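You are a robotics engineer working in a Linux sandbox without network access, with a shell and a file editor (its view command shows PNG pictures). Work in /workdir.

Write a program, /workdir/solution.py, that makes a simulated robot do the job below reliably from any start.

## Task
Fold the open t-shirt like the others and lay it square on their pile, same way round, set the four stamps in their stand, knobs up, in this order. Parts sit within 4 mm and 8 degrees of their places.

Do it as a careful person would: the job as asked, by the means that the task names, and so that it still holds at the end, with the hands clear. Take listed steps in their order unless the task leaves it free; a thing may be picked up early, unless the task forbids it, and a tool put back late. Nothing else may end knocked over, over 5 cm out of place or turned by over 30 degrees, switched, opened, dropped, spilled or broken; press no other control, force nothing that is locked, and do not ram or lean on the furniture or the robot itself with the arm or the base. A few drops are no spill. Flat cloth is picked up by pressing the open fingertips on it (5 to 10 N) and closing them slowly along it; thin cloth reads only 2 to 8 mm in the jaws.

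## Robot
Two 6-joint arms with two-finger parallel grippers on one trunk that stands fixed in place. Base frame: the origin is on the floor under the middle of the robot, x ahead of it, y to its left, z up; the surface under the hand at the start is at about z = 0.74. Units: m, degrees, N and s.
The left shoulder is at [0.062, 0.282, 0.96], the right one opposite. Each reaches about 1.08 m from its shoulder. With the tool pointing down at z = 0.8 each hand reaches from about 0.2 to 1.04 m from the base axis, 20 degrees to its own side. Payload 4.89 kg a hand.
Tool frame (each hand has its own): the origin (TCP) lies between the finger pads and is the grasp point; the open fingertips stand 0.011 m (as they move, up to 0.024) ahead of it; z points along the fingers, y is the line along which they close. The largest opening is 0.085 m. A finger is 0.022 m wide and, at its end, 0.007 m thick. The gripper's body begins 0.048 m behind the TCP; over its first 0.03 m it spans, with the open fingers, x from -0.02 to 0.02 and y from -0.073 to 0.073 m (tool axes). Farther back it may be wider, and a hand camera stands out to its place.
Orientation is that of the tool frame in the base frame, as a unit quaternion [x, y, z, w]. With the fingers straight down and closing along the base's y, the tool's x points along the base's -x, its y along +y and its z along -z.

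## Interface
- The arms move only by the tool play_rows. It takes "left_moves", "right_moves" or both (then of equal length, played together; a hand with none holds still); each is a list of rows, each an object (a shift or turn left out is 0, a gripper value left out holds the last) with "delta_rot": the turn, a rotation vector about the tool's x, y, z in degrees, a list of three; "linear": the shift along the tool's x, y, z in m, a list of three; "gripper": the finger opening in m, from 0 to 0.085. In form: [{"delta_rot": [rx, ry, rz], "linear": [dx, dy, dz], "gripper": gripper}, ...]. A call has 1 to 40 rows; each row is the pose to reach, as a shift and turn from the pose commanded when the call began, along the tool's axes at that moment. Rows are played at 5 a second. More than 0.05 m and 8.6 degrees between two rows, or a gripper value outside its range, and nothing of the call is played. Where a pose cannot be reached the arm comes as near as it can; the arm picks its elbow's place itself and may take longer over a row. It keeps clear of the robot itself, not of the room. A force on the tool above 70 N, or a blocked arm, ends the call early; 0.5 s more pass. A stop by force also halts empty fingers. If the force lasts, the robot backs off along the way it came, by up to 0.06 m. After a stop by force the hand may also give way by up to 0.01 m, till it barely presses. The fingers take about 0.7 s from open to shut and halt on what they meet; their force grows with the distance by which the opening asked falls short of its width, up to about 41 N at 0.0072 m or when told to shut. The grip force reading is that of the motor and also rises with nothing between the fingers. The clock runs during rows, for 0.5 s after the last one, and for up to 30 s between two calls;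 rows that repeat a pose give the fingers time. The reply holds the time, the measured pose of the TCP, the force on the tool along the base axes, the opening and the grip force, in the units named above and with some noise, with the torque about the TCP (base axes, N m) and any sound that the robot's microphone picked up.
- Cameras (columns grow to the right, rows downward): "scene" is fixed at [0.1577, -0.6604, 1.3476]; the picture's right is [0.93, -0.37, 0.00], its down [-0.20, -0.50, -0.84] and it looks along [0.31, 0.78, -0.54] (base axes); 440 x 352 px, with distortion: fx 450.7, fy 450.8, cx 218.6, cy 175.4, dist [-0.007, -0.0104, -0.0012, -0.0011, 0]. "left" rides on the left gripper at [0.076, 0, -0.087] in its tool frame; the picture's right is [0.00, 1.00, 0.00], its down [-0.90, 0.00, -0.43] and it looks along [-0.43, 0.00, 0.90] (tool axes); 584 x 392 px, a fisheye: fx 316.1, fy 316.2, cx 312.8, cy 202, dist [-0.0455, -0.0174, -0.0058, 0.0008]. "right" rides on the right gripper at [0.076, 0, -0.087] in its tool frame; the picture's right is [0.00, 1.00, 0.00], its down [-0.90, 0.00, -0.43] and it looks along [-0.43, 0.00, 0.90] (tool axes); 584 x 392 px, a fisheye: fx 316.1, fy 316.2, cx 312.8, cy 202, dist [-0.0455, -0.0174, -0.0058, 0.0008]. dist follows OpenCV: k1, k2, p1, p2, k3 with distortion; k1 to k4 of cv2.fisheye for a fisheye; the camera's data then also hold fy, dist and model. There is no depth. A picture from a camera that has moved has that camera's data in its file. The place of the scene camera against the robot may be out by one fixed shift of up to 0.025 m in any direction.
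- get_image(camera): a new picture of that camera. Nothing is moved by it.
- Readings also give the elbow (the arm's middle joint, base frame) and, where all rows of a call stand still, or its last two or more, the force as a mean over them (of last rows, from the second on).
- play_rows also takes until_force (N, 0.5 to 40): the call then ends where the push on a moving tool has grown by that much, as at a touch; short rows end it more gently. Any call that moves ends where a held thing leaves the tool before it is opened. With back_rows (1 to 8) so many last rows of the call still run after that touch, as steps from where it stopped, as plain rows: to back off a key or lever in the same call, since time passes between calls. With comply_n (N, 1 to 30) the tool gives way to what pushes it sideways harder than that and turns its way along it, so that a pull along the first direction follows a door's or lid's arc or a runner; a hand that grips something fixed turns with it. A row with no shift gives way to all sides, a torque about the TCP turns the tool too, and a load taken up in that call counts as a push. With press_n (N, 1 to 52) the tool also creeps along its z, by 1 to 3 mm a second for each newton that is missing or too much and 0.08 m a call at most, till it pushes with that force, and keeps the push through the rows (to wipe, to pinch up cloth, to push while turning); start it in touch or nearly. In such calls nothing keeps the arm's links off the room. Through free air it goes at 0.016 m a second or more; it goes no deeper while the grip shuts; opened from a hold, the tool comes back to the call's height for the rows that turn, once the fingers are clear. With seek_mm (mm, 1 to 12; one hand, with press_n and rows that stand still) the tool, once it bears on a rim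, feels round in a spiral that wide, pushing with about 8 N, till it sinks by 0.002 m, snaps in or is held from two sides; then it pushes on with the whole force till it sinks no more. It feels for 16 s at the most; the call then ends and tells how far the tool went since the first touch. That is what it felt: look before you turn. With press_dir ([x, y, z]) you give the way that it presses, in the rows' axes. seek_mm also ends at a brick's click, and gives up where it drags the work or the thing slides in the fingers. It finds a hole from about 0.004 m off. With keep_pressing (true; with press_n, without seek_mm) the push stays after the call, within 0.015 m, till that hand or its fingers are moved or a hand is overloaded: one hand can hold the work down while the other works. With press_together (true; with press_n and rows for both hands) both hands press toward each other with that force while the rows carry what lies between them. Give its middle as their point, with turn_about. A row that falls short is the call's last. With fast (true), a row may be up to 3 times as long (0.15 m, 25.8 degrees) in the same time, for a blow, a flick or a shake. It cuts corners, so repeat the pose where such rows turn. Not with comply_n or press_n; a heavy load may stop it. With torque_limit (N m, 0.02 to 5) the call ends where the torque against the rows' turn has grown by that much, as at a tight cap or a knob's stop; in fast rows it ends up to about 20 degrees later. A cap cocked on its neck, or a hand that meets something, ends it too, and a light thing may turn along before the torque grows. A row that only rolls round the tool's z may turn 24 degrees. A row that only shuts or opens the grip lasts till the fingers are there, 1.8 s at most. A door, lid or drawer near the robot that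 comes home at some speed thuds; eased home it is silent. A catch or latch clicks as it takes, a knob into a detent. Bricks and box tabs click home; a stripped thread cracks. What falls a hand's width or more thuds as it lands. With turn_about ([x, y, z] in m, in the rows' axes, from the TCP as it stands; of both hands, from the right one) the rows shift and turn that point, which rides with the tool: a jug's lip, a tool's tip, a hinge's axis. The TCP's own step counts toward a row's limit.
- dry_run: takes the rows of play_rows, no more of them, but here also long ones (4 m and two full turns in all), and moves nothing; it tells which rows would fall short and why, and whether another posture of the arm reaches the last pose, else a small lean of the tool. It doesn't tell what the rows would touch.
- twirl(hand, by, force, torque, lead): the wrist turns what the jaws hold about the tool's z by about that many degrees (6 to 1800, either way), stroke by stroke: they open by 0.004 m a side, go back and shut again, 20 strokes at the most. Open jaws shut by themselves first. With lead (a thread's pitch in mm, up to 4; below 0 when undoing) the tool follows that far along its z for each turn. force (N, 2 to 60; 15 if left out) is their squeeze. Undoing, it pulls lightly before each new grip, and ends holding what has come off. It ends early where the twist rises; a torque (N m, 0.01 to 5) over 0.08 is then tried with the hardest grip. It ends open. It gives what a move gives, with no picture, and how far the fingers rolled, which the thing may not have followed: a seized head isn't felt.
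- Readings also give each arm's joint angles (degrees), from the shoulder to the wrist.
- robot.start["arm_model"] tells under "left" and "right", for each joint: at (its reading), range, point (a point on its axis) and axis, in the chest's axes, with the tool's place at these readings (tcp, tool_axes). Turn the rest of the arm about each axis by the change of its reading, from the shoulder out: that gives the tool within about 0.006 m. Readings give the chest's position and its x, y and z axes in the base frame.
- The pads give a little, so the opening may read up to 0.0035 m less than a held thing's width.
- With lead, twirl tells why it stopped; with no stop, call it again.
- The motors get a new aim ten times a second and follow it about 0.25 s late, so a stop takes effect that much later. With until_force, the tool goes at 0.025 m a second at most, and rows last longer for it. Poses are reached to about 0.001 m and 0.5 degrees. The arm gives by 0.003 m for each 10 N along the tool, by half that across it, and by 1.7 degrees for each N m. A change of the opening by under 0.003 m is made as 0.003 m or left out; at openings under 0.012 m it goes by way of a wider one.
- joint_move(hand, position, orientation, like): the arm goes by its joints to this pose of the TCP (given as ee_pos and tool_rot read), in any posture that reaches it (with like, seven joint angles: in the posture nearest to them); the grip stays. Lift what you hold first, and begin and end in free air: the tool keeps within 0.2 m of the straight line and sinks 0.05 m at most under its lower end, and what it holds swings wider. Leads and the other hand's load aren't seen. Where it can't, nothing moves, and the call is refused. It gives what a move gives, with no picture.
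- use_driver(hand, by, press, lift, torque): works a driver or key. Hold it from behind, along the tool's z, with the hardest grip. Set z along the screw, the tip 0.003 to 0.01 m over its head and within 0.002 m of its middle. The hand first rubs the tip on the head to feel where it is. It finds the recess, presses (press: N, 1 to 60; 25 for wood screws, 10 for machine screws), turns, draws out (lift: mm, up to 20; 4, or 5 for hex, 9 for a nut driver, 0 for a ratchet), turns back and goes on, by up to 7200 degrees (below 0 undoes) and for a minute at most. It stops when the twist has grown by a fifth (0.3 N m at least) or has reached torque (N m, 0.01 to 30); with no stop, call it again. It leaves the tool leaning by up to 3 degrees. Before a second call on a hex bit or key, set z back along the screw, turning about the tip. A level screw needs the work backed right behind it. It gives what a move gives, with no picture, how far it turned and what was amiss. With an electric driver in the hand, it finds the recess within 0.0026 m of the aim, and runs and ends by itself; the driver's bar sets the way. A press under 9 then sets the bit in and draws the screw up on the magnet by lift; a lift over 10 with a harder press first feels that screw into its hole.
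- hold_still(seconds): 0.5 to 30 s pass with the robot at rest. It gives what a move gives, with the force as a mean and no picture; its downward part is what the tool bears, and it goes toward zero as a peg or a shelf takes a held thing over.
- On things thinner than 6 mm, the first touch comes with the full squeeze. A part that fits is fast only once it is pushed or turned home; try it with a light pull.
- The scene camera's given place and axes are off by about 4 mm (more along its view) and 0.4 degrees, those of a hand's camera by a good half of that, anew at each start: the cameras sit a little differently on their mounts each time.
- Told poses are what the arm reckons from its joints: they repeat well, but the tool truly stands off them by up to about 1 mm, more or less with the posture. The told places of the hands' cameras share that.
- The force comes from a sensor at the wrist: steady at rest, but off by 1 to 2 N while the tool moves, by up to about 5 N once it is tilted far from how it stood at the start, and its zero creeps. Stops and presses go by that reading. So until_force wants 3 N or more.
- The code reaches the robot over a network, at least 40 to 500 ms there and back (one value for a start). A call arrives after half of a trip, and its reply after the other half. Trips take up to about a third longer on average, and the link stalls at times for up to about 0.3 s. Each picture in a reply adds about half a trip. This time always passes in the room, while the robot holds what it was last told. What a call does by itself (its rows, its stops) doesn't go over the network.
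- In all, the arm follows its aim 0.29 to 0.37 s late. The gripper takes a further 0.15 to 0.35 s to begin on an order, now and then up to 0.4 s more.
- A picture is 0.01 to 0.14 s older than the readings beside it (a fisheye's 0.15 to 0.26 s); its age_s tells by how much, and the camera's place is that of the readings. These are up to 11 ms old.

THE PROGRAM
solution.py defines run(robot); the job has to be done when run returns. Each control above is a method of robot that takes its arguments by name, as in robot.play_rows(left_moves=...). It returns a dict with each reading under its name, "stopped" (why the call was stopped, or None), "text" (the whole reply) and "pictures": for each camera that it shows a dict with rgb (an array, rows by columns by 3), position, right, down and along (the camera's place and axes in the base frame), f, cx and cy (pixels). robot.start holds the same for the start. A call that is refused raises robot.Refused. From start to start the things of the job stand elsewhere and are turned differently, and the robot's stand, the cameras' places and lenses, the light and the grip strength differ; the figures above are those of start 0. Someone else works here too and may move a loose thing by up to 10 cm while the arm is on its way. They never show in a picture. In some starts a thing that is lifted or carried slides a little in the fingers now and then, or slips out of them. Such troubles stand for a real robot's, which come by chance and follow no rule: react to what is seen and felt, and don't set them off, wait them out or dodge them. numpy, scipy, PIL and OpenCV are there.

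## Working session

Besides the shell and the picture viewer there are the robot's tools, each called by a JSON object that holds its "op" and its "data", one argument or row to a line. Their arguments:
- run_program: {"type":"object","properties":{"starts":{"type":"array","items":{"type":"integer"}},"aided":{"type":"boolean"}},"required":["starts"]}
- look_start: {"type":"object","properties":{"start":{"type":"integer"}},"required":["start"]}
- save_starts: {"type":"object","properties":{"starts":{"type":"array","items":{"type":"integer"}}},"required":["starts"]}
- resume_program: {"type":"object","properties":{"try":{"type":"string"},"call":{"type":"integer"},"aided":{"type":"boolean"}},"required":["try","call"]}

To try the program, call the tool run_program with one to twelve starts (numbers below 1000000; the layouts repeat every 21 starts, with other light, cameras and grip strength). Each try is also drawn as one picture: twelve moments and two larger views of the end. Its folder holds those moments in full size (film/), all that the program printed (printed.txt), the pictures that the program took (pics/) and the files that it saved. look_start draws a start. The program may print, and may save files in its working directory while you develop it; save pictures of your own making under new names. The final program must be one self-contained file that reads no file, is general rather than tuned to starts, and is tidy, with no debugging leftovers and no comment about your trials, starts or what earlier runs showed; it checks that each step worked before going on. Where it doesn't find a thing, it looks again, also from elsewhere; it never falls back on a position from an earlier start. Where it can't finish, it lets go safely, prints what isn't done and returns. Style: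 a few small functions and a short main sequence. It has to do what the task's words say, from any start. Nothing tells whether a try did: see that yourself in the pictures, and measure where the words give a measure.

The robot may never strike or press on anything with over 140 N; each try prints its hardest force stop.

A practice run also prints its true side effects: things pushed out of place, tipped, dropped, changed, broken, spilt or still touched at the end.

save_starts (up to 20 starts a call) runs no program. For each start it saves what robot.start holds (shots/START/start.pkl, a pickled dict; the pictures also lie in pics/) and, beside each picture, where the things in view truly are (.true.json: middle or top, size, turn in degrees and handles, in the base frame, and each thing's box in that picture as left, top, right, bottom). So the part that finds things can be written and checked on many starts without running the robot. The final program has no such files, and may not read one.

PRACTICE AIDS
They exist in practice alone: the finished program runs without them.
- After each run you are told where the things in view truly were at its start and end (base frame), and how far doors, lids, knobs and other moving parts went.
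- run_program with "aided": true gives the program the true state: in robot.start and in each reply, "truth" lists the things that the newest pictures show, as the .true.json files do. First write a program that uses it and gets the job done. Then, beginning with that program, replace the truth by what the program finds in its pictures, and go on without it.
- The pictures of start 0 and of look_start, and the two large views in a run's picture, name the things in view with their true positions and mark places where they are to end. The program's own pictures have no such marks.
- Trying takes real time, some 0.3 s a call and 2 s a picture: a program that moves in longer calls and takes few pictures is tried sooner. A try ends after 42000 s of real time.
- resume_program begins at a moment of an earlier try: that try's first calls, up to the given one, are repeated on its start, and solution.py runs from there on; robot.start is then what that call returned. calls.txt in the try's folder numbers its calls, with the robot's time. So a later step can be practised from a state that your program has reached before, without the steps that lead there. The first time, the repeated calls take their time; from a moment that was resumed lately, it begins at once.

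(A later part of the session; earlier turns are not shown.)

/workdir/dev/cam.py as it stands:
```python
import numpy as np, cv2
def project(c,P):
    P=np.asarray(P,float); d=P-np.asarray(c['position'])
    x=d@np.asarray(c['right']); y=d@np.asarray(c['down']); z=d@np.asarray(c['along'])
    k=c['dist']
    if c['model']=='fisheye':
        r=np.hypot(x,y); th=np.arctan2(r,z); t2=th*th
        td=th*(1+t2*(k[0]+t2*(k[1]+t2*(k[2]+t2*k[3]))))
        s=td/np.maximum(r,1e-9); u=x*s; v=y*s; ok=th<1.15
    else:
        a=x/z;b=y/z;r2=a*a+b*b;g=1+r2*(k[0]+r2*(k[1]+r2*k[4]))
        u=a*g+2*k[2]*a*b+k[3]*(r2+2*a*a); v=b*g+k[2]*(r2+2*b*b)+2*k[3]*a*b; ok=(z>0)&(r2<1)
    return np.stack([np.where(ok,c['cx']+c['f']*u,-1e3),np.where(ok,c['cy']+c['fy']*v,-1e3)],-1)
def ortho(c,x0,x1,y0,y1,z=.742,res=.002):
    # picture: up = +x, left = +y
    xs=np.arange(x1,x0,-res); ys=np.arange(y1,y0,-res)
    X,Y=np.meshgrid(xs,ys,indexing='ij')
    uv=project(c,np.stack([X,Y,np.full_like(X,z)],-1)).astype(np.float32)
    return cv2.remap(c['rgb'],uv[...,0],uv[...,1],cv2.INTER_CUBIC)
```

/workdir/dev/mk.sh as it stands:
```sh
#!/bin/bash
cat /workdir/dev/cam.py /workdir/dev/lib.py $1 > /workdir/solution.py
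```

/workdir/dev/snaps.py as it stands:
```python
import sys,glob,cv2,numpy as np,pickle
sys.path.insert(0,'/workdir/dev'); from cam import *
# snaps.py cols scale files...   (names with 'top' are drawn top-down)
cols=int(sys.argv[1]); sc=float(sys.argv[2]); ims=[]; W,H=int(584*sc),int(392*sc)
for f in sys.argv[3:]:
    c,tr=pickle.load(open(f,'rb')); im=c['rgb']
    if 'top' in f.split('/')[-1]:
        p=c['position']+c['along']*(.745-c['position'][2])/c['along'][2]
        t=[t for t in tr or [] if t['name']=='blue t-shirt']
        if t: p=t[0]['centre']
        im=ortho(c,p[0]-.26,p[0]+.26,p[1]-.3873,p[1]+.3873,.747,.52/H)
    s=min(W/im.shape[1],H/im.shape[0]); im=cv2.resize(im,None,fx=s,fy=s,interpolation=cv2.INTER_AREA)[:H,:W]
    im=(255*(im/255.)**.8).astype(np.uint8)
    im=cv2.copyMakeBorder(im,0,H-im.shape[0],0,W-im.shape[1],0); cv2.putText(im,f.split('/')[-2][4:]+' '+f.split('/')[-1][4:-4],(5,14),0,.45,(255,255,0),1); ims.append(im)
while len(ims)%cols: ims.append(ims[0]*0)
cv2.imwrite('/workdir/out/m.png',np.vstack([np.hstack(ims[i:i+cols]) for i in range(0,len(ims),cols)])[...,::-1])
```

{"op": "run_program", "data": {
  "starts": [3,9,14,17,19,24,30,35],
  "aided": true
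}}

```text
start 3: the program ran to its end; ended at 88 s after 36 calls; force stops 0; side effects: none; picture: runs/007_start3/film.png
truly, at the start (base frame, m): blue t-shirt middle [0.744, 0.25, 0.742], its own corners (two of the hem, then the upper outer ends) [[0.966, 0.428, 0.742], [0.984, 0.096, 0.742], [0.642, -0.008, 0.743], [0.616, 0.496, 0.743]], the middle of its top edge [0.541, 0.239, 0.742], 100% lying open; round stamp middle [0.789, 0.005, 0.763], turned -69.0 degrees; round stamp middle [0.901, -0.16, 0.763], turned -62.0 degrees; round stamp middle [0.863, 0.042, 0.763], turned -89.0 degrees; round stamp middle [0.83, -0.077, 0.763], turned 30.0 degrees; stamp stand middle [0.685, -0.15, 0.749], turned 90.0 degrees; napkin middle [0.37, 0.26, 0.741], its own corners [[0.206, 0.127, 0.741], [0.502, 0.097, 0.742], [0.528, 0.392, 0.741], [0.242, 0.422, 0.741]], 99% lying open; hexagonal resist block middle [0.5, 0.545, 0.758], turned -73.0 degrees; blue indigo pot middle [0.425, 0.545, 0.766], turned -90.0 degrees; kit case middle [0.395, -0.11, 0.757], turned -90.0 degrees; triangular resist block middle [0.356, 0.547, 0.758], turned -73.0 degrees
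truly, at the end (base frame, m): blue t-shirt middle [0.828, 0.695, 0.805], its own corners (two of the hem, then the upper outer ends) [[0.92, 0.703, 0.763], [0.912, 0.733, 0.787], [0.807, 0.687, 0.809], [0.799, 0.733, 0.8]], the middle of its top edge [0.696, 0.647, 0.783], 23% lying open; round stamp middle [0.789, 0.005, 0.763], turned -69.0 degrees; round stamp middle [0.901, -0.16, 0.763], turned -62.0 degrees; round stamp middle [0.863, 0.042, 0.763], turned -89.0 degrees; round stamp middle [0.83, -0.077, 0.763], turned 30.0 degrees; folded blue t-shirt middle [0.791, 0.684, 0.771], turned 107.0 degrees; folded blue t-shirt middle [0.793, 0.676, 0.75], turned 104.0 degrees; napkin middle [0.37, 0.26, 0.741], its own corners [[0.206, 0.127, 0.741], [0.502, 0.097, 0.742], [0.528, 0.392, 0.741], [0.242, 0.422, 0.741]], 99% lying open; stamp stand middle [0.685, -0.15, 0.749], turned 90.0 degrees; hexagonal resist block middle [0.5, 0.545, 0.758], turned -73.0 degrees; kit case middle [0.395, -0.11, 0.757], turned -90.0 degrees; square resist block middle [0.462, 0.625, 0.758], turned -73.0 degrees; blue indigo pot middle [0.425, 0.545, 0.766], turned -90.0 degrees

start 9: the program crashed; ended at 13 s after 6 calls; force stops 0; side effects: pt tee is still touched; picture: runs/007_start9/film.png
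truly, at the start (base frame, m): blue t-shirt middle [0.744, 0.25, 0.742], its own corners (two of the hem, then the upper outer ends) [[0.966, 0.428, 0.742], [0.984, 0.096, 0.742], [0.642, -0.008, 0.743], [0.616, 0.496, 0.743]], the middle of its top edge [0.541, 0.239, 0.742], 100% lying open; round stamp middle [0.874, 0.031, 0.763], turned -140.0 degrees; round stamp middle [0.849, -0.147, 0.763], turned 6.0 degrees; round stamp middle [0.84, -0.058, 0.763], turned 106.0 degrees; round stamp middle [0.955, -0.162, 0.763], turned -105.0 degrees; kit case middle [0.395, -0.11, 0.757], turned -90.0 degrees; stamp stand middle [0.685, -0.15, 0.749], turned 90.0 degrees; hexagonal resist block middle [0.5, 0.545, 0.758], turned -73.0 degrees; blue indigo pot middle [0.425, 0.545, 0.766], turned -90.0 degrees; folded blue t-shirt middle [0.776, 0.655, 0.771], turned 98.0 degrees
truly, at the end (base frame, m): blue t-shirt middle [0.742, 0.245, 0.742], its own corners (two of the hem, then the upper outer ends) [[0.964, 0.423, 0.742], [0.981, 0.091, 0.742], [0.662, 0.0, 0.741], [0.616, 0.492, 0.743]], the middle of its top edge [0.542, 0.235, 0.742], 100% lying open; round stamp middle [0.874, 0.031, 0.763], turned -140.0 degrees; round stamp middle [0.849, -0.147, 0.763], turned 6.0 degrees; round stamp middle [0.84, -0.058, 0.763], turned 106.0 degrees; round stamp middle [0.955, -0.162, 0.763], turned -105.0 degrees; stamp stand middle [0.685, -0.15, 0.749], turned 90.0 degrees; kit case middle [0.395, -0.11, 0.757], turned -90.0 degrees; napkin middle [0.37, 0.26, 0.741], its own corners [[0.206, 0.127, 0.741], [0.502, 0.097, 0.742], [0.528, 0.392, 0.741], [0.242, 0.422, 0.741]], 99% lying open
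Traceback (most recent call last):
  File "solution.py", line 150, in run
    b.play({h:rows}); release()
    ~~~~~~^^^^^^^^^^
  File "solution.py", line 45, in play
    s.last=s.r.play_rows(**{h+'_moves':s.rows(h,v[i:i+40]) for h,v in plans.items()},**kw)
           ~~~~~~~~~~~~~^^^^^^^^^^^^^^^^^^^^^^^^^^^^^^^^^^^^^^^^^^^^^^^^^^^^^^^^^^^^^^^^^^
Refused: row 6 steps farther than a row can; nothing moved

start 14: the program ran to its end; ended at 87 s after 37 calls; force stops 0; side effects: none; picture: runs/007_start14/film.png
truly, at the start (base frame, m): blue t-shirt middle [0.744, 0.25, 0.742], its own corners (two of the hem, then the upper outer ends) [[0.966, 0.428, 0.742], [0.984, 0.096, 0.742], [0.642, -0.008, 0.743], [0.616, 0.496, 0.743]], the middle of its top edge [0.541, 0.239, 0.742], 100% lying open; round stamp middle [0.831, 0.015, 0.763], turned 92.0 degrees; round stamp middle [0.949, -0.202, 0.763], turned -81.0 degrees; round stamp middle [0.773, -0.263, 0.763], turned 153.0 degrees; round stamp middle [0.817, -0.178, 0.763], turned -119.0 degrees; kit case middle [0.395, -0.11, 0.757], turned -90.0 degrees; napkin middle [0.37, 0.26, 0.741], its own corners [[0.206, 0.127, 0.741], [0.502, 0.097, 0.742], [0.528, 0.392, 0.741], [0.242, 0.422, 0.741]], 99% lying open; stamp stand middle [0.685, -0.15, 0.749], turned 90.0 degrees
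truly, at the end (base frame, m): blue t-shirt middle [0.808, 0.702, 0.799], its own corners (two of the hem, then the upper outer ends) [[0.765, 0.573, 0.798], [0.701, 0.764, 0.788], [0.759, 0.706, 0.795], [0.789, 0.702, 0.795]], the middle of its top edge [0.699, 0.644, 0.783], 26% lying open; round stamp middle [0.831, 0.015, 0.763], turned 92.0 degrees; round stamp middle [0.949, -0.202, 0.763], turned -81.0 degrees; round stamp middle [0.773, -0.263, 0.763], turned 153.0 degrees; round stamp middle [0.817, -0.178, 0.763], turned -119.0 degrees; folded blue t-shirt middle [0.759, 0.678, 0.771], turned 112.0 degrees; folded blue t-shirt middle [0.761, 0.675, 0.75], turned 110.0 degrees; napkin middle [0.37, 0.26, 0.741], its own corners [[0.206, 0.127, 0.741], [0.502, 0.097, 0.742], [0.528, 0.392, 0.741], [0.242, 0.422, 0.741]], 99% lying open; stamp stand middle [0.685, -0.15, 0.749], turned 90.0 degrees; hexagonal resist block middle [0.5, 0.545, 0.758], turned -73.0 degrees; square resist block middle [0.462, 0.625, 0.758], turned -73.0 degrees; kit case middle [0.395, -0.11, 0.757], turned -90.0 degrees; blue indigo pot middle [0.425, 0.545, 0.766], turned -90.0 degrees

start 17: the program ran to its end; ended at 94 s after 37 calls; force stops 0; side effects: none; picture: runs/007_start17/film.png
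truly, at the start (base frame, m): blue t-shirt middle [0.744, 0.25, 0.742], its own corners (two of the hem, then the upper outer ends) [[0.966, 0.428, 0.742], [0.984, 0.096, 0.742], [0.642, -0.008, 0.743], [0.616, 0.496, 0.743]], the middle of its top edge [0.541, 0.239, 0.742], 100% lying open; round stamp middle [0.871, -0.106, 0.763], turned 81.0 degrees; round stamp middle [0.946, -0.071, 0.763], turned -66.0 degrees; round stamp middle [0.923, -0.187, 0.763], turned -144.0 degrees; round stamp middle [0.842, -0.003, 0.763], turned 104.0 degrees; kit case middle [0.395, -0.11, 0.757], turned -90.0 degrees; stamp stand middle [0.685, -0.15, 0.749], turned 90.0 degrees; hexagonal resist block middle [0.5, 0.545, 0.758], turned -73.0 degrees; blue indigo pot middle [0.425, 0.545, 0.766], turned -90.0 degrees; napkin middle [0.37, 0.26, 0.741], its own corners [[0.206, 0.127, 0.741], [0.502, 0.097, 0.742], [0.528, 0.392, 0.741], [0.242, 0.422, 0.741]], 99% lying open; folded blue t-shirt middle [0.776, 0.65, 0.771], turned 77.0 degrees; folded blue t-shirt middle [0.778, 0.648, 0.75], turned 74.0 degrees; square resist block middle [0.462, 0.625, 0.758], turned -73.0 degrees; triangular resist block middle [0.356, 0.547, 0.758], turned -73.0 degrees
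truly, at the end (base frame, m): blue t-shirt middle [0.795, 0.645, 0.802], its own corners (two of the hem, then the upper outer ends) [[0.663, 0.602, 0.787], [0.699, 0.685, 0.788], [0.771, 0.687, 0.809], [0.773, 0.658, 0.796]], the middle of its top edge [0.701, 0.666, 0.818], 24% lying open; round stamp middle [0.871, -0.106, 0.763], turned 81.0 degrees; round stamp middle [0.946, -0.071, 0.763], turned -66.0 degrees; round stamp middle [0.923, -0.187, 0.763], turned -144.0 degrees; round stamp middle [0.842, -0.003, 0.763], turned 104.0 degrees; folded blue t-shirt middle [0.776, 0.65, 0.771], turned 77.0 degrees; folded blue t-shirt middle [0.778, 0.648, 0.75], turned 74.0 degrees; napkin middle [0.37, 0.26, 0.741], its own corners [[0.206, 0.127, 0.741], [0.502, 0.097, 0.742], [0.528, 0.392, 0.741], [0.242, 0.422, 0.741]], 99% lying open; stamp stand middle [0.685, -0.15, 0.749], turned 90.0 degrees; hexagonal resist block middle [0.5, 0.545, 0.758], turned -73.0 degrees; kit case middle [0.395, -0.11, 0.757], turned -90.0 degrees; square resist block middle [0.462, 0.625, 0.758], turned -73.0 degrees; blue indigo pot middle [0.425, 0.545, 0.766], turned -90.0 degrees

start 19: the program ran to its end; ended at 103 s after 36 calls; force stops 0; side effects: none; picture: runs/007_start19/film.png
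truly, at the start (base frame, m): blue t-shirt middle [0.744, 0.25, 0.742], its own corners (two of the hem, then the upper outer ends) [[0.966, 0.428, 0.742], [0.984, 0.096, 0.742], [0.642, -0.008, 0.743], [0.616, 0.496, 0.743]], the middle of its top edge [0.541, 0.239, 0.742], 100% lying open; round stamp middle [0.796, 0.05, 0.763], turned -78.0 degrees; round stamp middle [0.791, -0.028, 0.763], turned -12.0 degrees; round stamp middle [0.933, -0.142, 0.763], turned -70.0 degrees; round stamp middle [0.774, -0.209, 0.763], turned -104.0 degrees; stamp stand middle [0.685, -0.15, 0.749], turned 90.0 degrees; kit case middle [0.395, -0.11, 0.757], turned -90.0 degrees; napkin middle [0.37, 0.26, 0.741], its own corners [[0.206, 0.127, 0.741], [0.502, 0.097, 0.742], [0.528, 0.392, 0.741], [0.242, 0.422, 0.741]], 99% lying open; hexagonal resist block middle [0.5, 0.545, 0.758], turned -73.0 degrees; blue indigo pot middle [0.425, 0.545, 0.766], turned -90.0 degrees
truly, at the end (base frame, m): blue t-shirt middle [0.759, 0.668, 0.803], its own corners (two of the hem, then the upper outer ends) [[0.713, 0.667, 0.783], [0.695, 0.719, 0.822], [0.704, 0.65, 0.81], [0.622, 0.676, 0.753]], the middle of its top edge [0.699, 0.719, 0.825], 22% lying open; round stamp middle [0.796, 0.05, 0.763], turned -78.0 degrees; round stamp middle [0.791, -0.028, 0.763], turned -12.0 degrees; round stamp middle [0.933, -0.142, 0.763], turned -70.0 degrees; round stamp middle [0.774, -0.209, 0.763], turned -104.0 degrees; folded blue t-shirt middle [0.76, 0.676, 0.771], turned 70.0 degrees; folded blue t-shirt middle [0.762, 0.669, 0.75], turned 67.0 degrees; napkin middle [0.37, 0.26, 0.741], its own corners [[0.206, 0.127, 0.741], [0.502, 0.097, 0.742], [0.528, 0.392, 0.741],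 [0.242, 0.422, 0.741]], 99% lying open; stamp stand middle [0.685, -0.15, 0.749], turned 90.0 degrees; hexagonal resist block middle [0.5, 0.545, 0.758], turned -73.0 degrees; kit case middle [0.395, -0.11, 0.757], turned -90.0 degrees; square resist block middle [0.462, 0.625, 0.758], turned -73.0 degrees; blue indigo pot middle [0.425, 0.545, 0.766], turned -90.0 degrees

start 24: the program ran to its end; ended at 87 s after 37 calls; force stops 0; side effects: none; picture: runs/007_start24/film.png
truly, at the start (base frame, m): blue t-shirt middle [0.744, 0.25, 0.742], its own corners (two of the hem, then the upper outer ends) [[0.966, 0.428, 0.742], [0.984, 0.096, 0.742], [0.642, -0.008, 0.743], [0.616, 0.496, 0.743]], the middle of its top edge [0.541, 0.239, 0.742], 100% lying open; round stamp middle [0.789, 0.005, 0.763], turned -69.0 degrees; round stamp middle [0.901, -0.16, 0.763], turned -62.0 degrees; round stamp middle [0.863, 0.042, 0.763], turned -89.0 degrees; round stamp middle [0.83, -0.077, 0.763], turned 30.0 degrees; kit case middle [0.395, -0.11, 0.757], turned -90.0 degrees; stamp stand middle [0.685, -0.15, 0.749], turned 90.0 degrees; napkin middle [0.37, 0.26, 0.741], its own corners [[0.206, 0.127, 0.741], [0.502, 0.097, 0.742], [0.528, 0.392, 0.741], [0.242, 0.422, 0.741]], 99% lying open; hexagonal resist block middle [0.5, 0.545, 0.758], turned -73.0 degrees; blue indigo pot middle [0.425, 0.545, 0.766], turned -90.0 degrees
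truly, at the end (base frame, m): blue t-shirt middle [0.79, 0.678, 0.799], its own corners (two of the hem, then the upper outer ends) [[0.656, 0.653, 0.781], [0.666, 0.752, 0.758], [0.82, 0.701, 0.799], [0.709, 0.576, 0.766]], the middle of its top edge [0.7, 0.646, 0.808], 29% lying open; round stamp middle [0.789, 0.005, 0.763], turned -69.0 degrees; round stamp middle [0.901, -0.16, 0.763], turned -62.0 degrees; round stamp middle [0.863, 0.042, 0.763], turned -89.0 degrees; round stamp middle [0.83, -0.077, 0.763], turned 30.0 degrees; folded blue t-shirt middle [0.791, 0.684, 0.771], turned 107.0 degrees; folded blue t-shirt middle [0.793, 0.676, 0.75], turned 104.0 degrees; napkin middle [0.37, 0.26, 0.741], its own corners [[0.206, 0.127, 0.741], [0.502, 0.097, 0.742], [0.528, 0.392, 0.741], [0.242, 0.422, 0.741]], 99% lying open; stamp stand middle [0.685, -0.15, 0.749], turned 90.0 degrees; hexagonal resist block middle [0.5, 0.545, 0.758], turned -73.0 degrees; kit case middle [0.395, -0.11, 0.757], turned -90.0 degrees; square resist block middle [0.462, 0.625, 0.758], turned -73.0 degrees; blue indigo pot middle [0.425, 0.545, 0.766], turned -90.0 degrees

start 30: the program crashed; ended at 19 s after 6 calls; force stops 0; side effects: pt tee is still touched; picture: runs/007_start30/film.png
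truly, at the start (base frame, m): blue t-shirt middle [0.744, 0.25, 0.742], its own corners (two of the hem, then the upper outer ends) [[0.966, 0.428, 0.742], [0.984, 0.096, 0.742], [0.642, -0.008, 0.743], [0.616, 0.496, 0.743]], the middle of its top edge [0.541, 0.239, 0.742], 100% lying open; round stamp middle [0.874, 0.031, 0.763], turned -140.0 degrees; round stamp middle [0.849, -0.147, 0.763], turned 6.0 degrees; round stamp middle [0.84, -0.058, 0.763], turned 106.0 degrees; round stamp middle [0.955, -0.162, 0.763], turned -105.0 degrees; stamp stand middle [0.685, -0.15, 0.749], turned 90.0 degrees; napkin middle [0.37, 0.26, 0.741], its own corners [[0.206, 0.127, 0.741], [0.502, 0.097, 0.742], [0.528, 0.392, 0.741], [0.242, 0.422, 0.741]], 99% lying open; kit case middle [0.395, -0.11, 0.757], turned -90.0 degrees
truly, at the end (base frame, m): blue t-shirt middle [0.742, 0.246, 0.742], its own corners (two of the hem, then the upper outer ends) [[0.964, 0.424, 0.742], [0.981, 0.091, 0.742], [0.659, -0.001, 0.742], [0.616, 0.492, 0.743]], the middle of its top edge [0.542, 0.236, 0.742], 100% lying open; round stamp middle [0.874, 0.031, 0.763], turned -140.0 degrees; round stamp middle [0.849, -0.147, 0.763], turned 6.0 degrees; round stamp middle [0.84, -0.058, 0.763], turned 106.0 degrees; round stamp middle [0.955, -0.162, 0.763], turned -105.0 degrees; stamp stand middle [0.685, -0.15, 0.749], turned 90.0 degrees; kit case middle [0.395, -0.11, 0.757], turned -90.0 degrees; napkin middle [0.37, 0.26, 0.741], its own corners [[0.206, 0.127, 0.741], [0.502, 0.097, 0.742], [0.528, 0.392, 0.741], [0.242, 0.422, 0.741]], 99% lying open
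Traceback (most recent call last):
  File "solution.py", line 150, in run
    b.play({h:rows}); release()
    ~~~~~~^^^^^^^^^^
  File "solution.py", line 45, in play
    s.last=s.r.play_rows(**{h+'_moves':s.rows(h,v[i:i+40]) for h,v in plans.items()},**kw)
           ~~~~~~~~~~~~~^^^^^^^^^^^^^^^^^^^^^^^^^^^^^^^^^^^^^^^^^^^^^^^^^^^^^^^^^^^^^^^^^^
Refused: row 5 steps farther than a row can; nothing moved

start 35: the program crashed; ended at 19 s after 6 calls; force stops 0; side effects: pt tee is still touched; picture: runs/007_start35/film.png
truly, at the start (base frame, m): blue t-shirt middle [0.744, 0.25, 0.742], its own corners (two of the hem, then the upper outer ends) [[0.966, 0.428, 0.742], [0.984, 0.096, 0.742], [0.642, -0.008, 0.743], [0.616, 0.496, 0.743]], the middle of its top edge [0.541, 0.239, 0.742], 100% lying open; round stamp middle [0.831, 0.015, 0.763], turned 92.0 degrees; round stamp middle [0.949, -0.202, 0.763], turned -81.0 degrees; round stamp middle [0.773, -0.263, 0.763], turned 153.0 degrees; round stamp middle [0.817, -0.178, 0.763], turned -119.0 degrees; stamp stand middle [0.685, -0.15, 0.749], turned 90.0 degrees; napkin middle [0.37, 0.26, 0.741], its own corners [[0.206, 0.127, 0.741], [0.502, 0.097, 0.742], [0.528, 0.392, 0.741], [0.242, 0.422, 0.741]], 99% lying open; kit case middle [0.395, -0.11, 0.757], turned -90.0 degrees; hexagonal resist block middle [0.5, 0.545, 0.758], turned -73.0 degrees; blue indigo pot middle [0.425, 0.545, 0.766], turned -90.0 degrees; triangular resist block middle [0.356, 0.547, 0.758], turned -73.0 degrees
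truly, at the end (base frame, m): blue t-shirt middle [0.742, 0.245, 0.742], its own corners (two of the hem, then the upper outer ends) [[0.963, 0.423, 0.742], [0.981, 0.09, 0.742], [0.659, -0.003, 0.741], [0.616, 0.492, 0.743]], the middle of its top edge [0.542, 0.235, 0.742], 100% lying open; round stamp middle [0.831, 0.015, 0.763], turned 92.0 degrees; round stamp middle [0.949, -0.202, 0.763], turned -81.0 degrees; round stamp middle [0.773, -0.263, 0.763], turned 153.0 degrees; round stamp middle [0.817, -0.178, 0.763], turned -119.0 degrees; stamp stand middle [0.685, -0.15, 0.749], turned 90.0 degrees; kit case middle [0.395, -0.11, 0.757], turned -90.0 degrees; napkin middle [0.37, 0.26, 0.741], its own corners [[0.206, 0.127, 0.741], [0.502, 0.097, 0.742], [0.528, 0.392, 0.741], [0.242, 0.422, 0.741]], 99% lying open
Traceback (most recent call last):
  File "solution.py", line 150, in run
    b.play({h:rows}); release()
    ~~~~~~^^^^^^^^^^
  File "solution.py", line 45, in play
    s.last=s.r.play_rows(**{h+'_moves':s.rows(h,v[i:i+40]) for h,v in plans.items()},**kw)
           ~~~~~~~~~~~~~^^^^^^^^^^^^^^^^^^^^^^^^^^^^^^^^^^^^^^^^^^^^^^^^^^^^^^^^^^^^^^^^^^
Refused: row 5 steps farther than a row can; nothing moved
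```

```bash
cd /workdir; for s in 3 9 14 17 19 24 30 35; do d=runs/007_start$s; echo $d; grep -v "^{'name\|^{'back" $d/log.txt | sed -e 's/ None pics \[\]//' | cut -c1-170; grep -o "'top_z': [0-9.]*" $d/log.txt | tr '\n' ' '; echo; done; python3 dev/snaps.py 6 .5 $(for s in 3 9 14 17 19 24 30 35; do ls runs/007_start$s/*{top,hang,laid,end}*; done)
```

```text
runs/007_start3
pinch t 13.6 p [0.6772, 0.0073, 0.7693] F [-1.3, 0.7, 7.8] gap 0.0032 gf 34.7
pinch t 26.7 p [0.6545, 0.4851, 0.7679] F [-4.2, -0.9, 7.6] gap 0.0023 gf 35.0
  strip u 0.01 0.444 centre ends 0.012 0.432 edges [(0.04, -0.132, 0.138), (0.13, -0.09, 0.102), (0.22, -0.086, 0.088), (0.31, -0.086, 0.09), (0.4, -0.09, 0.09)]
pinch t 41.5 p [0.9509, 0.2577, 0.7682] F [1.3, -1.0, 5.9] gap 0.0032 gf 35.1
 t 45.9 p [0.5428, 0.2342, 0.8146] F [3.1, -0.4, -0.1] gap 0.0032 gf 34.7
  strip u 0.25 0.446 centre ends 0.25 0.442 edges [(0.28, -0.084, 0.092), (0.31, -0.088, 0.092), (0.34, -0.094, 0.096), (0.37, -0.088, 0.088), (0.41, -0.09, 0.088)]
pinch t 63.8 p [0.6856, 0.2469, 0.7757] F [1.5, -0.2, 8.2] gap 0.0085 gf 13.0
up t 67.3 p [0.5261, 0.2379, 1.0477] F [0.3, -0.2, -0.3] gap 0.0079 gf 11.7
hang t 72.4 p [0.6615, 0.6445, 1.0474] F [0.0, -0.4, -0.6] gap 0.0068 gf 7.5
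laid t 80.9 p [0.8889, 0.7147, 0.827] F [-1.1, -0.8, 1.8] gap 0.0068 gf 8.0
'top_z': 0.748 'top_z': 0.77 'top_z': 0.791 'top_z': 0.847 
runs/007_start9
pinch t 12.8 p [0.6779, 0.0072, 0.7694] F [-1.4, -0.5, 6.5] gap 0.0032 gf 29.8
'top_z': 0.748 
runs/007_start14
pinch t 14.0 p [0.6769, 0.0067, 0.7688] F [-2.2, 0.1, 7.1] gap 0.0032 gf 31.6
pinch t 28.6 p [0.6525, 0.4854, 0.7684] F [-1.9, 0.8, 6.7] gap 0.0024 gf 31.7
  strip u 0.008 0.44 centre ends 0.012 0.428 edges [(0.04, -0.116, 0.102), (0.13, -0.082, 0.086), (0.22, -0.078, 0.07), (0.31, -0.08, 0.072), (0.4, -0.082, 0.076)]
pinch t 45.0 p [0.9506, 0.2667, 0.7679] F [1.1, -0.6, 6.7] gap 0.0024 gf 32.0
 t 49.5 p [0.5427, 0.2406, 0.8126] F [3.1, -1.0, 1.4] gap 0.0019 gf 31.7
  strip u 0.238 0.438 centre ends 0.238 0.426 edges [(0.27, -0.08, 0.072), (0.3, -0.08, 0.07), (0.33, -0.094, 0.08), (0.37, -0.082, 0.072), (0.4, -0.082, 0.074)]
down t 58.3 p [0.7111, 0.2546, 0.7659] F [-1.2, 0.5, 3.3] gap 0.0705 gf 0.1
shut t 62.0 p [0.7307, 0.2555, 0.769] F [-5.9, -0.6, 16.6] gap 0.0084 gf 32.4
up t 65.4 p [0.5728, 0.2468, 1.0472] F [0.2, -0.3, -1.0] gap 0.0081 gf 31.4
hang t 70.7 p [0.6345, 0.6281, 1.0471] F [0.0, -0.5, -0.5] gap 0.0067 gf 27.5
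laid t 79.6 p [0.8557, 0.717, 0.8268] F [-0.8, -0.3, 1.3] gap 0.0067 gf 27.6
'top_z': 0.748 'top_z': 0.783 'top_z': 0.805 'top_z': 0.84 
runs/007_start17
pinch t 14.4 p [0.6773, 0.0063, 0.7686] F [-1.0, 0.9, 7.2] gap 0.0032 gf 26.9
pinch t 28.9 p [0.6508, 0.4859, 0.7683] F [-1.0, 1.1, 6.3] gap 0.0028 gf 26.8
  strip u 0.01 0.438 centre ends 0.022 0.426 edges [(0.04, -0.132, 0.138), (0.13, -0.09, 0.112), (0.22, -0.08, 0.08), (0.31, -0.082, 0.076), (0.4, -0.082, 0.076)]
pinch t 45.8 p [0.941, 0.2589, 0.7677] F [-0.1, -3.0, 7.0] gap 0.0037 gf 27.0
 t 50.5 p [0.5421, 0.2357, 0.8105] F [-2.8, -3.2, 1.2] gap 0.0037 gf 26.5
  strip u 0.248 0.446 centre ends 0.248 0.446 edges [(0.28, -0.078, 0.092), (0.31, -0.08, 0.09), (0.34, -0.084, 0.076), (0.37, -0.104, 0.074), (0.41, -0.082, 0.076)]
down t 60.0 p [0.7227, 0.2521, 0.7716] F [3.5, 2.2, 4.1] gap 0.0455 gf 0.7
shut t 64.8 p [0.7267, 0.2522, 0.7655] F [-1.7, 3.3, 15.4] gap 0.006 gf 9.1
up t 68.5 p [0.5661, 0.2432, 1.0445] F [0.4, 0.5, -0.7] gap 0.0039 gf 26.7
hang t 74.8 p [0.6428, 0.6807, 1.0462] F [-0.2, -0.2, -1.1] gap 0.0039 gf 26.6
laid t 84.8 p [0.8772, 0.6269, 0.8263] F [-1.1, -0.5, 0.6] gap 0.0039 gf 26.8
'top_z': 0.748 'top_z': 0.793 'top_z': 0.801 'top_z': 0.828 
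runs/007_start19
pinch t 16.7 p [0.6773, 0.0064, 0.7686] F [-1.7, -0.8, 7.1] gap 0.0031 gf 23.3
pinch t 35.3 p [0.6521, 0.4855, 0.7684] F [-0.1, 0.5, 7.0] gap 0.0035 gf 2.5
  strip u 0.012 0.44 centre ends 0.014 0.426 edges [(0.04, -0.132, 0.126), (0.13, -0.09, 0.106), (0.22, -0.082, 0.084), (0.31, -0.082, 0.084), (0.4, -0.086, 0.084)]
pinch t 53.0 p [0.553, 0.2353, 0.7674] F [1.4, -1.0, 7.1] gap 0.002 gf 23.2
 t 58.0 p [0.9534, 0.2549, 0.8111] F [0.0, -0.2, 0.8] gap 0.002 gf 23.0
  strip u 0.01 0.208 centre ends 0.01 0.208 edges [(0.04, 0.042, 0.118), (0.07, 0.048, 0.15), (0.1, -0.044, 0.128), (0.14, -0.006, 0.106), (0.17, 0.056, 0.086)]
pinch t 71.2 p [0.7801, 0.1987, 0.7726] F [1.5, -1.8, 7.1] gap 0.0066 gf 17.3
  off left [-0.0307 -0.0003 -0.0423] None
up t 75.1 p [0.9092, 0.2068, 1.0077] F [0.2, -0.5, -0.6] gap 0.0059 gf 15.5
hang t 80.8 p [0.6327, 0.7225, 1.051] F [0.3, -1.1, -0.9] gap 0.0055 gf 14.4
laid t 91.4 p [0.8585, 0.6402, 0.8311] F [-0.7, -0.3, 0.9] gap 0.0055 gf 13.6
'top_z': 0.748 'top_z': 0.769 'top_z': 0.814 'top_z': 0.855 
runs/007_start24
pinch t 17.4 p [0.6937, 0.0176, 0.7688] F [-1.7, -1.2, 6.5] gap 0.004 gf 7.6
pinch t 30.4 p [0.6693, 0.4764, 0.768] F [0.7, 0.0, 6.5] gap 0.0025 gf 42.3
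  strip u 0.01 0.444 centre ends 0.018 0.432 edges [(0.04, -0.13, 0.148), (0.13, -0.088, 0.114), (0.22, -0.082, 0.086), (0.31, -0.082, 0.088), (0.4, -0.082, 0.088)]
pinch t 50.1 p [0.5465, 0.2353, 0.768] F [-0.4, -0.3, 8.9] gap 0.002 gf 42.8
 t 54.0 p [0.9536, 0.2515, 0.8125] F [-0.2, -0.1, 0.5] gap 0.002 gf 42.6
  strip u 0.014 0.224 centre ends 0.022 0.224 edges [(0.04, -0.132, 0.162), (0.08, -0.12, 0.152), (0.11, -0.098, 0.142), (0.15, -0.084, 0.126), (0.18, -0.084, 0.104)]
down t 61.9 p [0.7562, 0.2355, 0.7787] F [0.2, -0.1, 4.1] gap 0.06 gf 0.1
shut t 65.0 p [0.7475, 0.2352, 0.7629] F [1.2, 1.4, 9.5] gap 0.0045 gf 8.6
  off left [-0.0045 -0.0031 -0.0097] None
up t 68.3 p [0.9027, 0.2413, 1.0403] F [0.1, 0.0, -0.4] gap 0.0035 gf 6.3
hang t 73.1 p [0.6611, 0.645, 1.05] F [0.2, -0.1, -0.5] gap 0.0035 gf 6.2
laid t 81.0 p [0.8898, 0.7142, 0.8302] F [-0.3, -0.4, 0.3] gap 0.004 gf 7.1
'top_z': 0.748 'top_z': 0.792 'top_z': 0.808 'top_z': 0.846 
runs/007_start30
pinch t 18.9 p [0.6793, 0.0043, 0.7683] F [0.2, -0.7, 6.8] gap 0.004 gf 7.6
'top_z': 0.748 
runs/007_start35
pinch t 18.9 p [0.6767, 0.0065, 0.7682] F [-1.8, 0.6, 6.7] gap 0.0044 gf 5.0
'top_z': 0.748 ls: cannot access 'runs/007_start9/*top*': No such file or directory
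ls: cannot access 'runs/007_start9/*hang*': No such file or directory
ls: cannot access 'runs/007_start9/*laid*': No such file or directory
ls: cannot access 'runs/007_start9/*end*': No such file or directory
ls: cannot access 'runs/007_start30/*top*': No such file or directory
ls: cannot access 'runs/007_start30/*hang*': No such file or directory
ls: cannot access 'runs/007_start30/*laid*': No such file or directory
ls: cannot access 'runs/007_start30/*end*': No such file or directory
ls: cannot access 'runs/007_start35/*top*': No such file or directory
ls: cannot access 'runs/007_start35/*hang*': No such file or directory
ls: cannot access 'runs/007_start35/*laid*': No such file or directory
ls: cannot access 'runs/007_start35/*end*': No such file or directory
```

View /workdir/out/m.png

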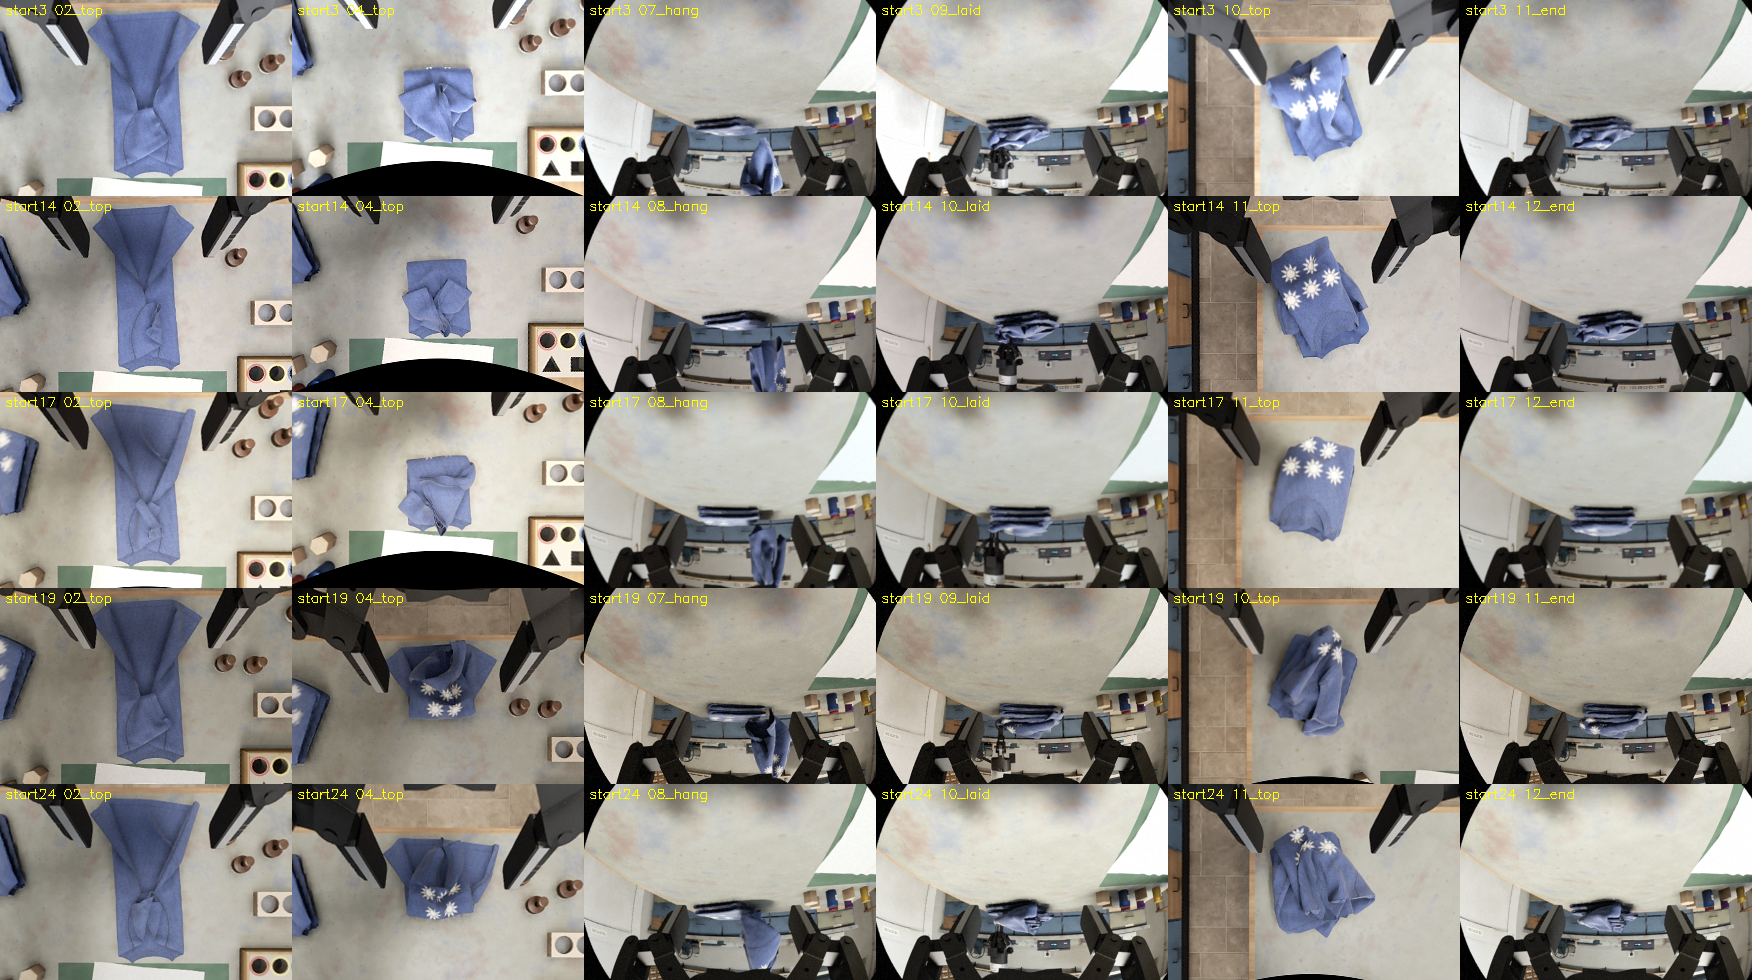

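```bash
cd /workdir
python3 dev/snaps.py 3 1 runs/007_start17/snap{04,05,06,09,11}* runs/007_start14/snap11*
```

```text
(no output)
```

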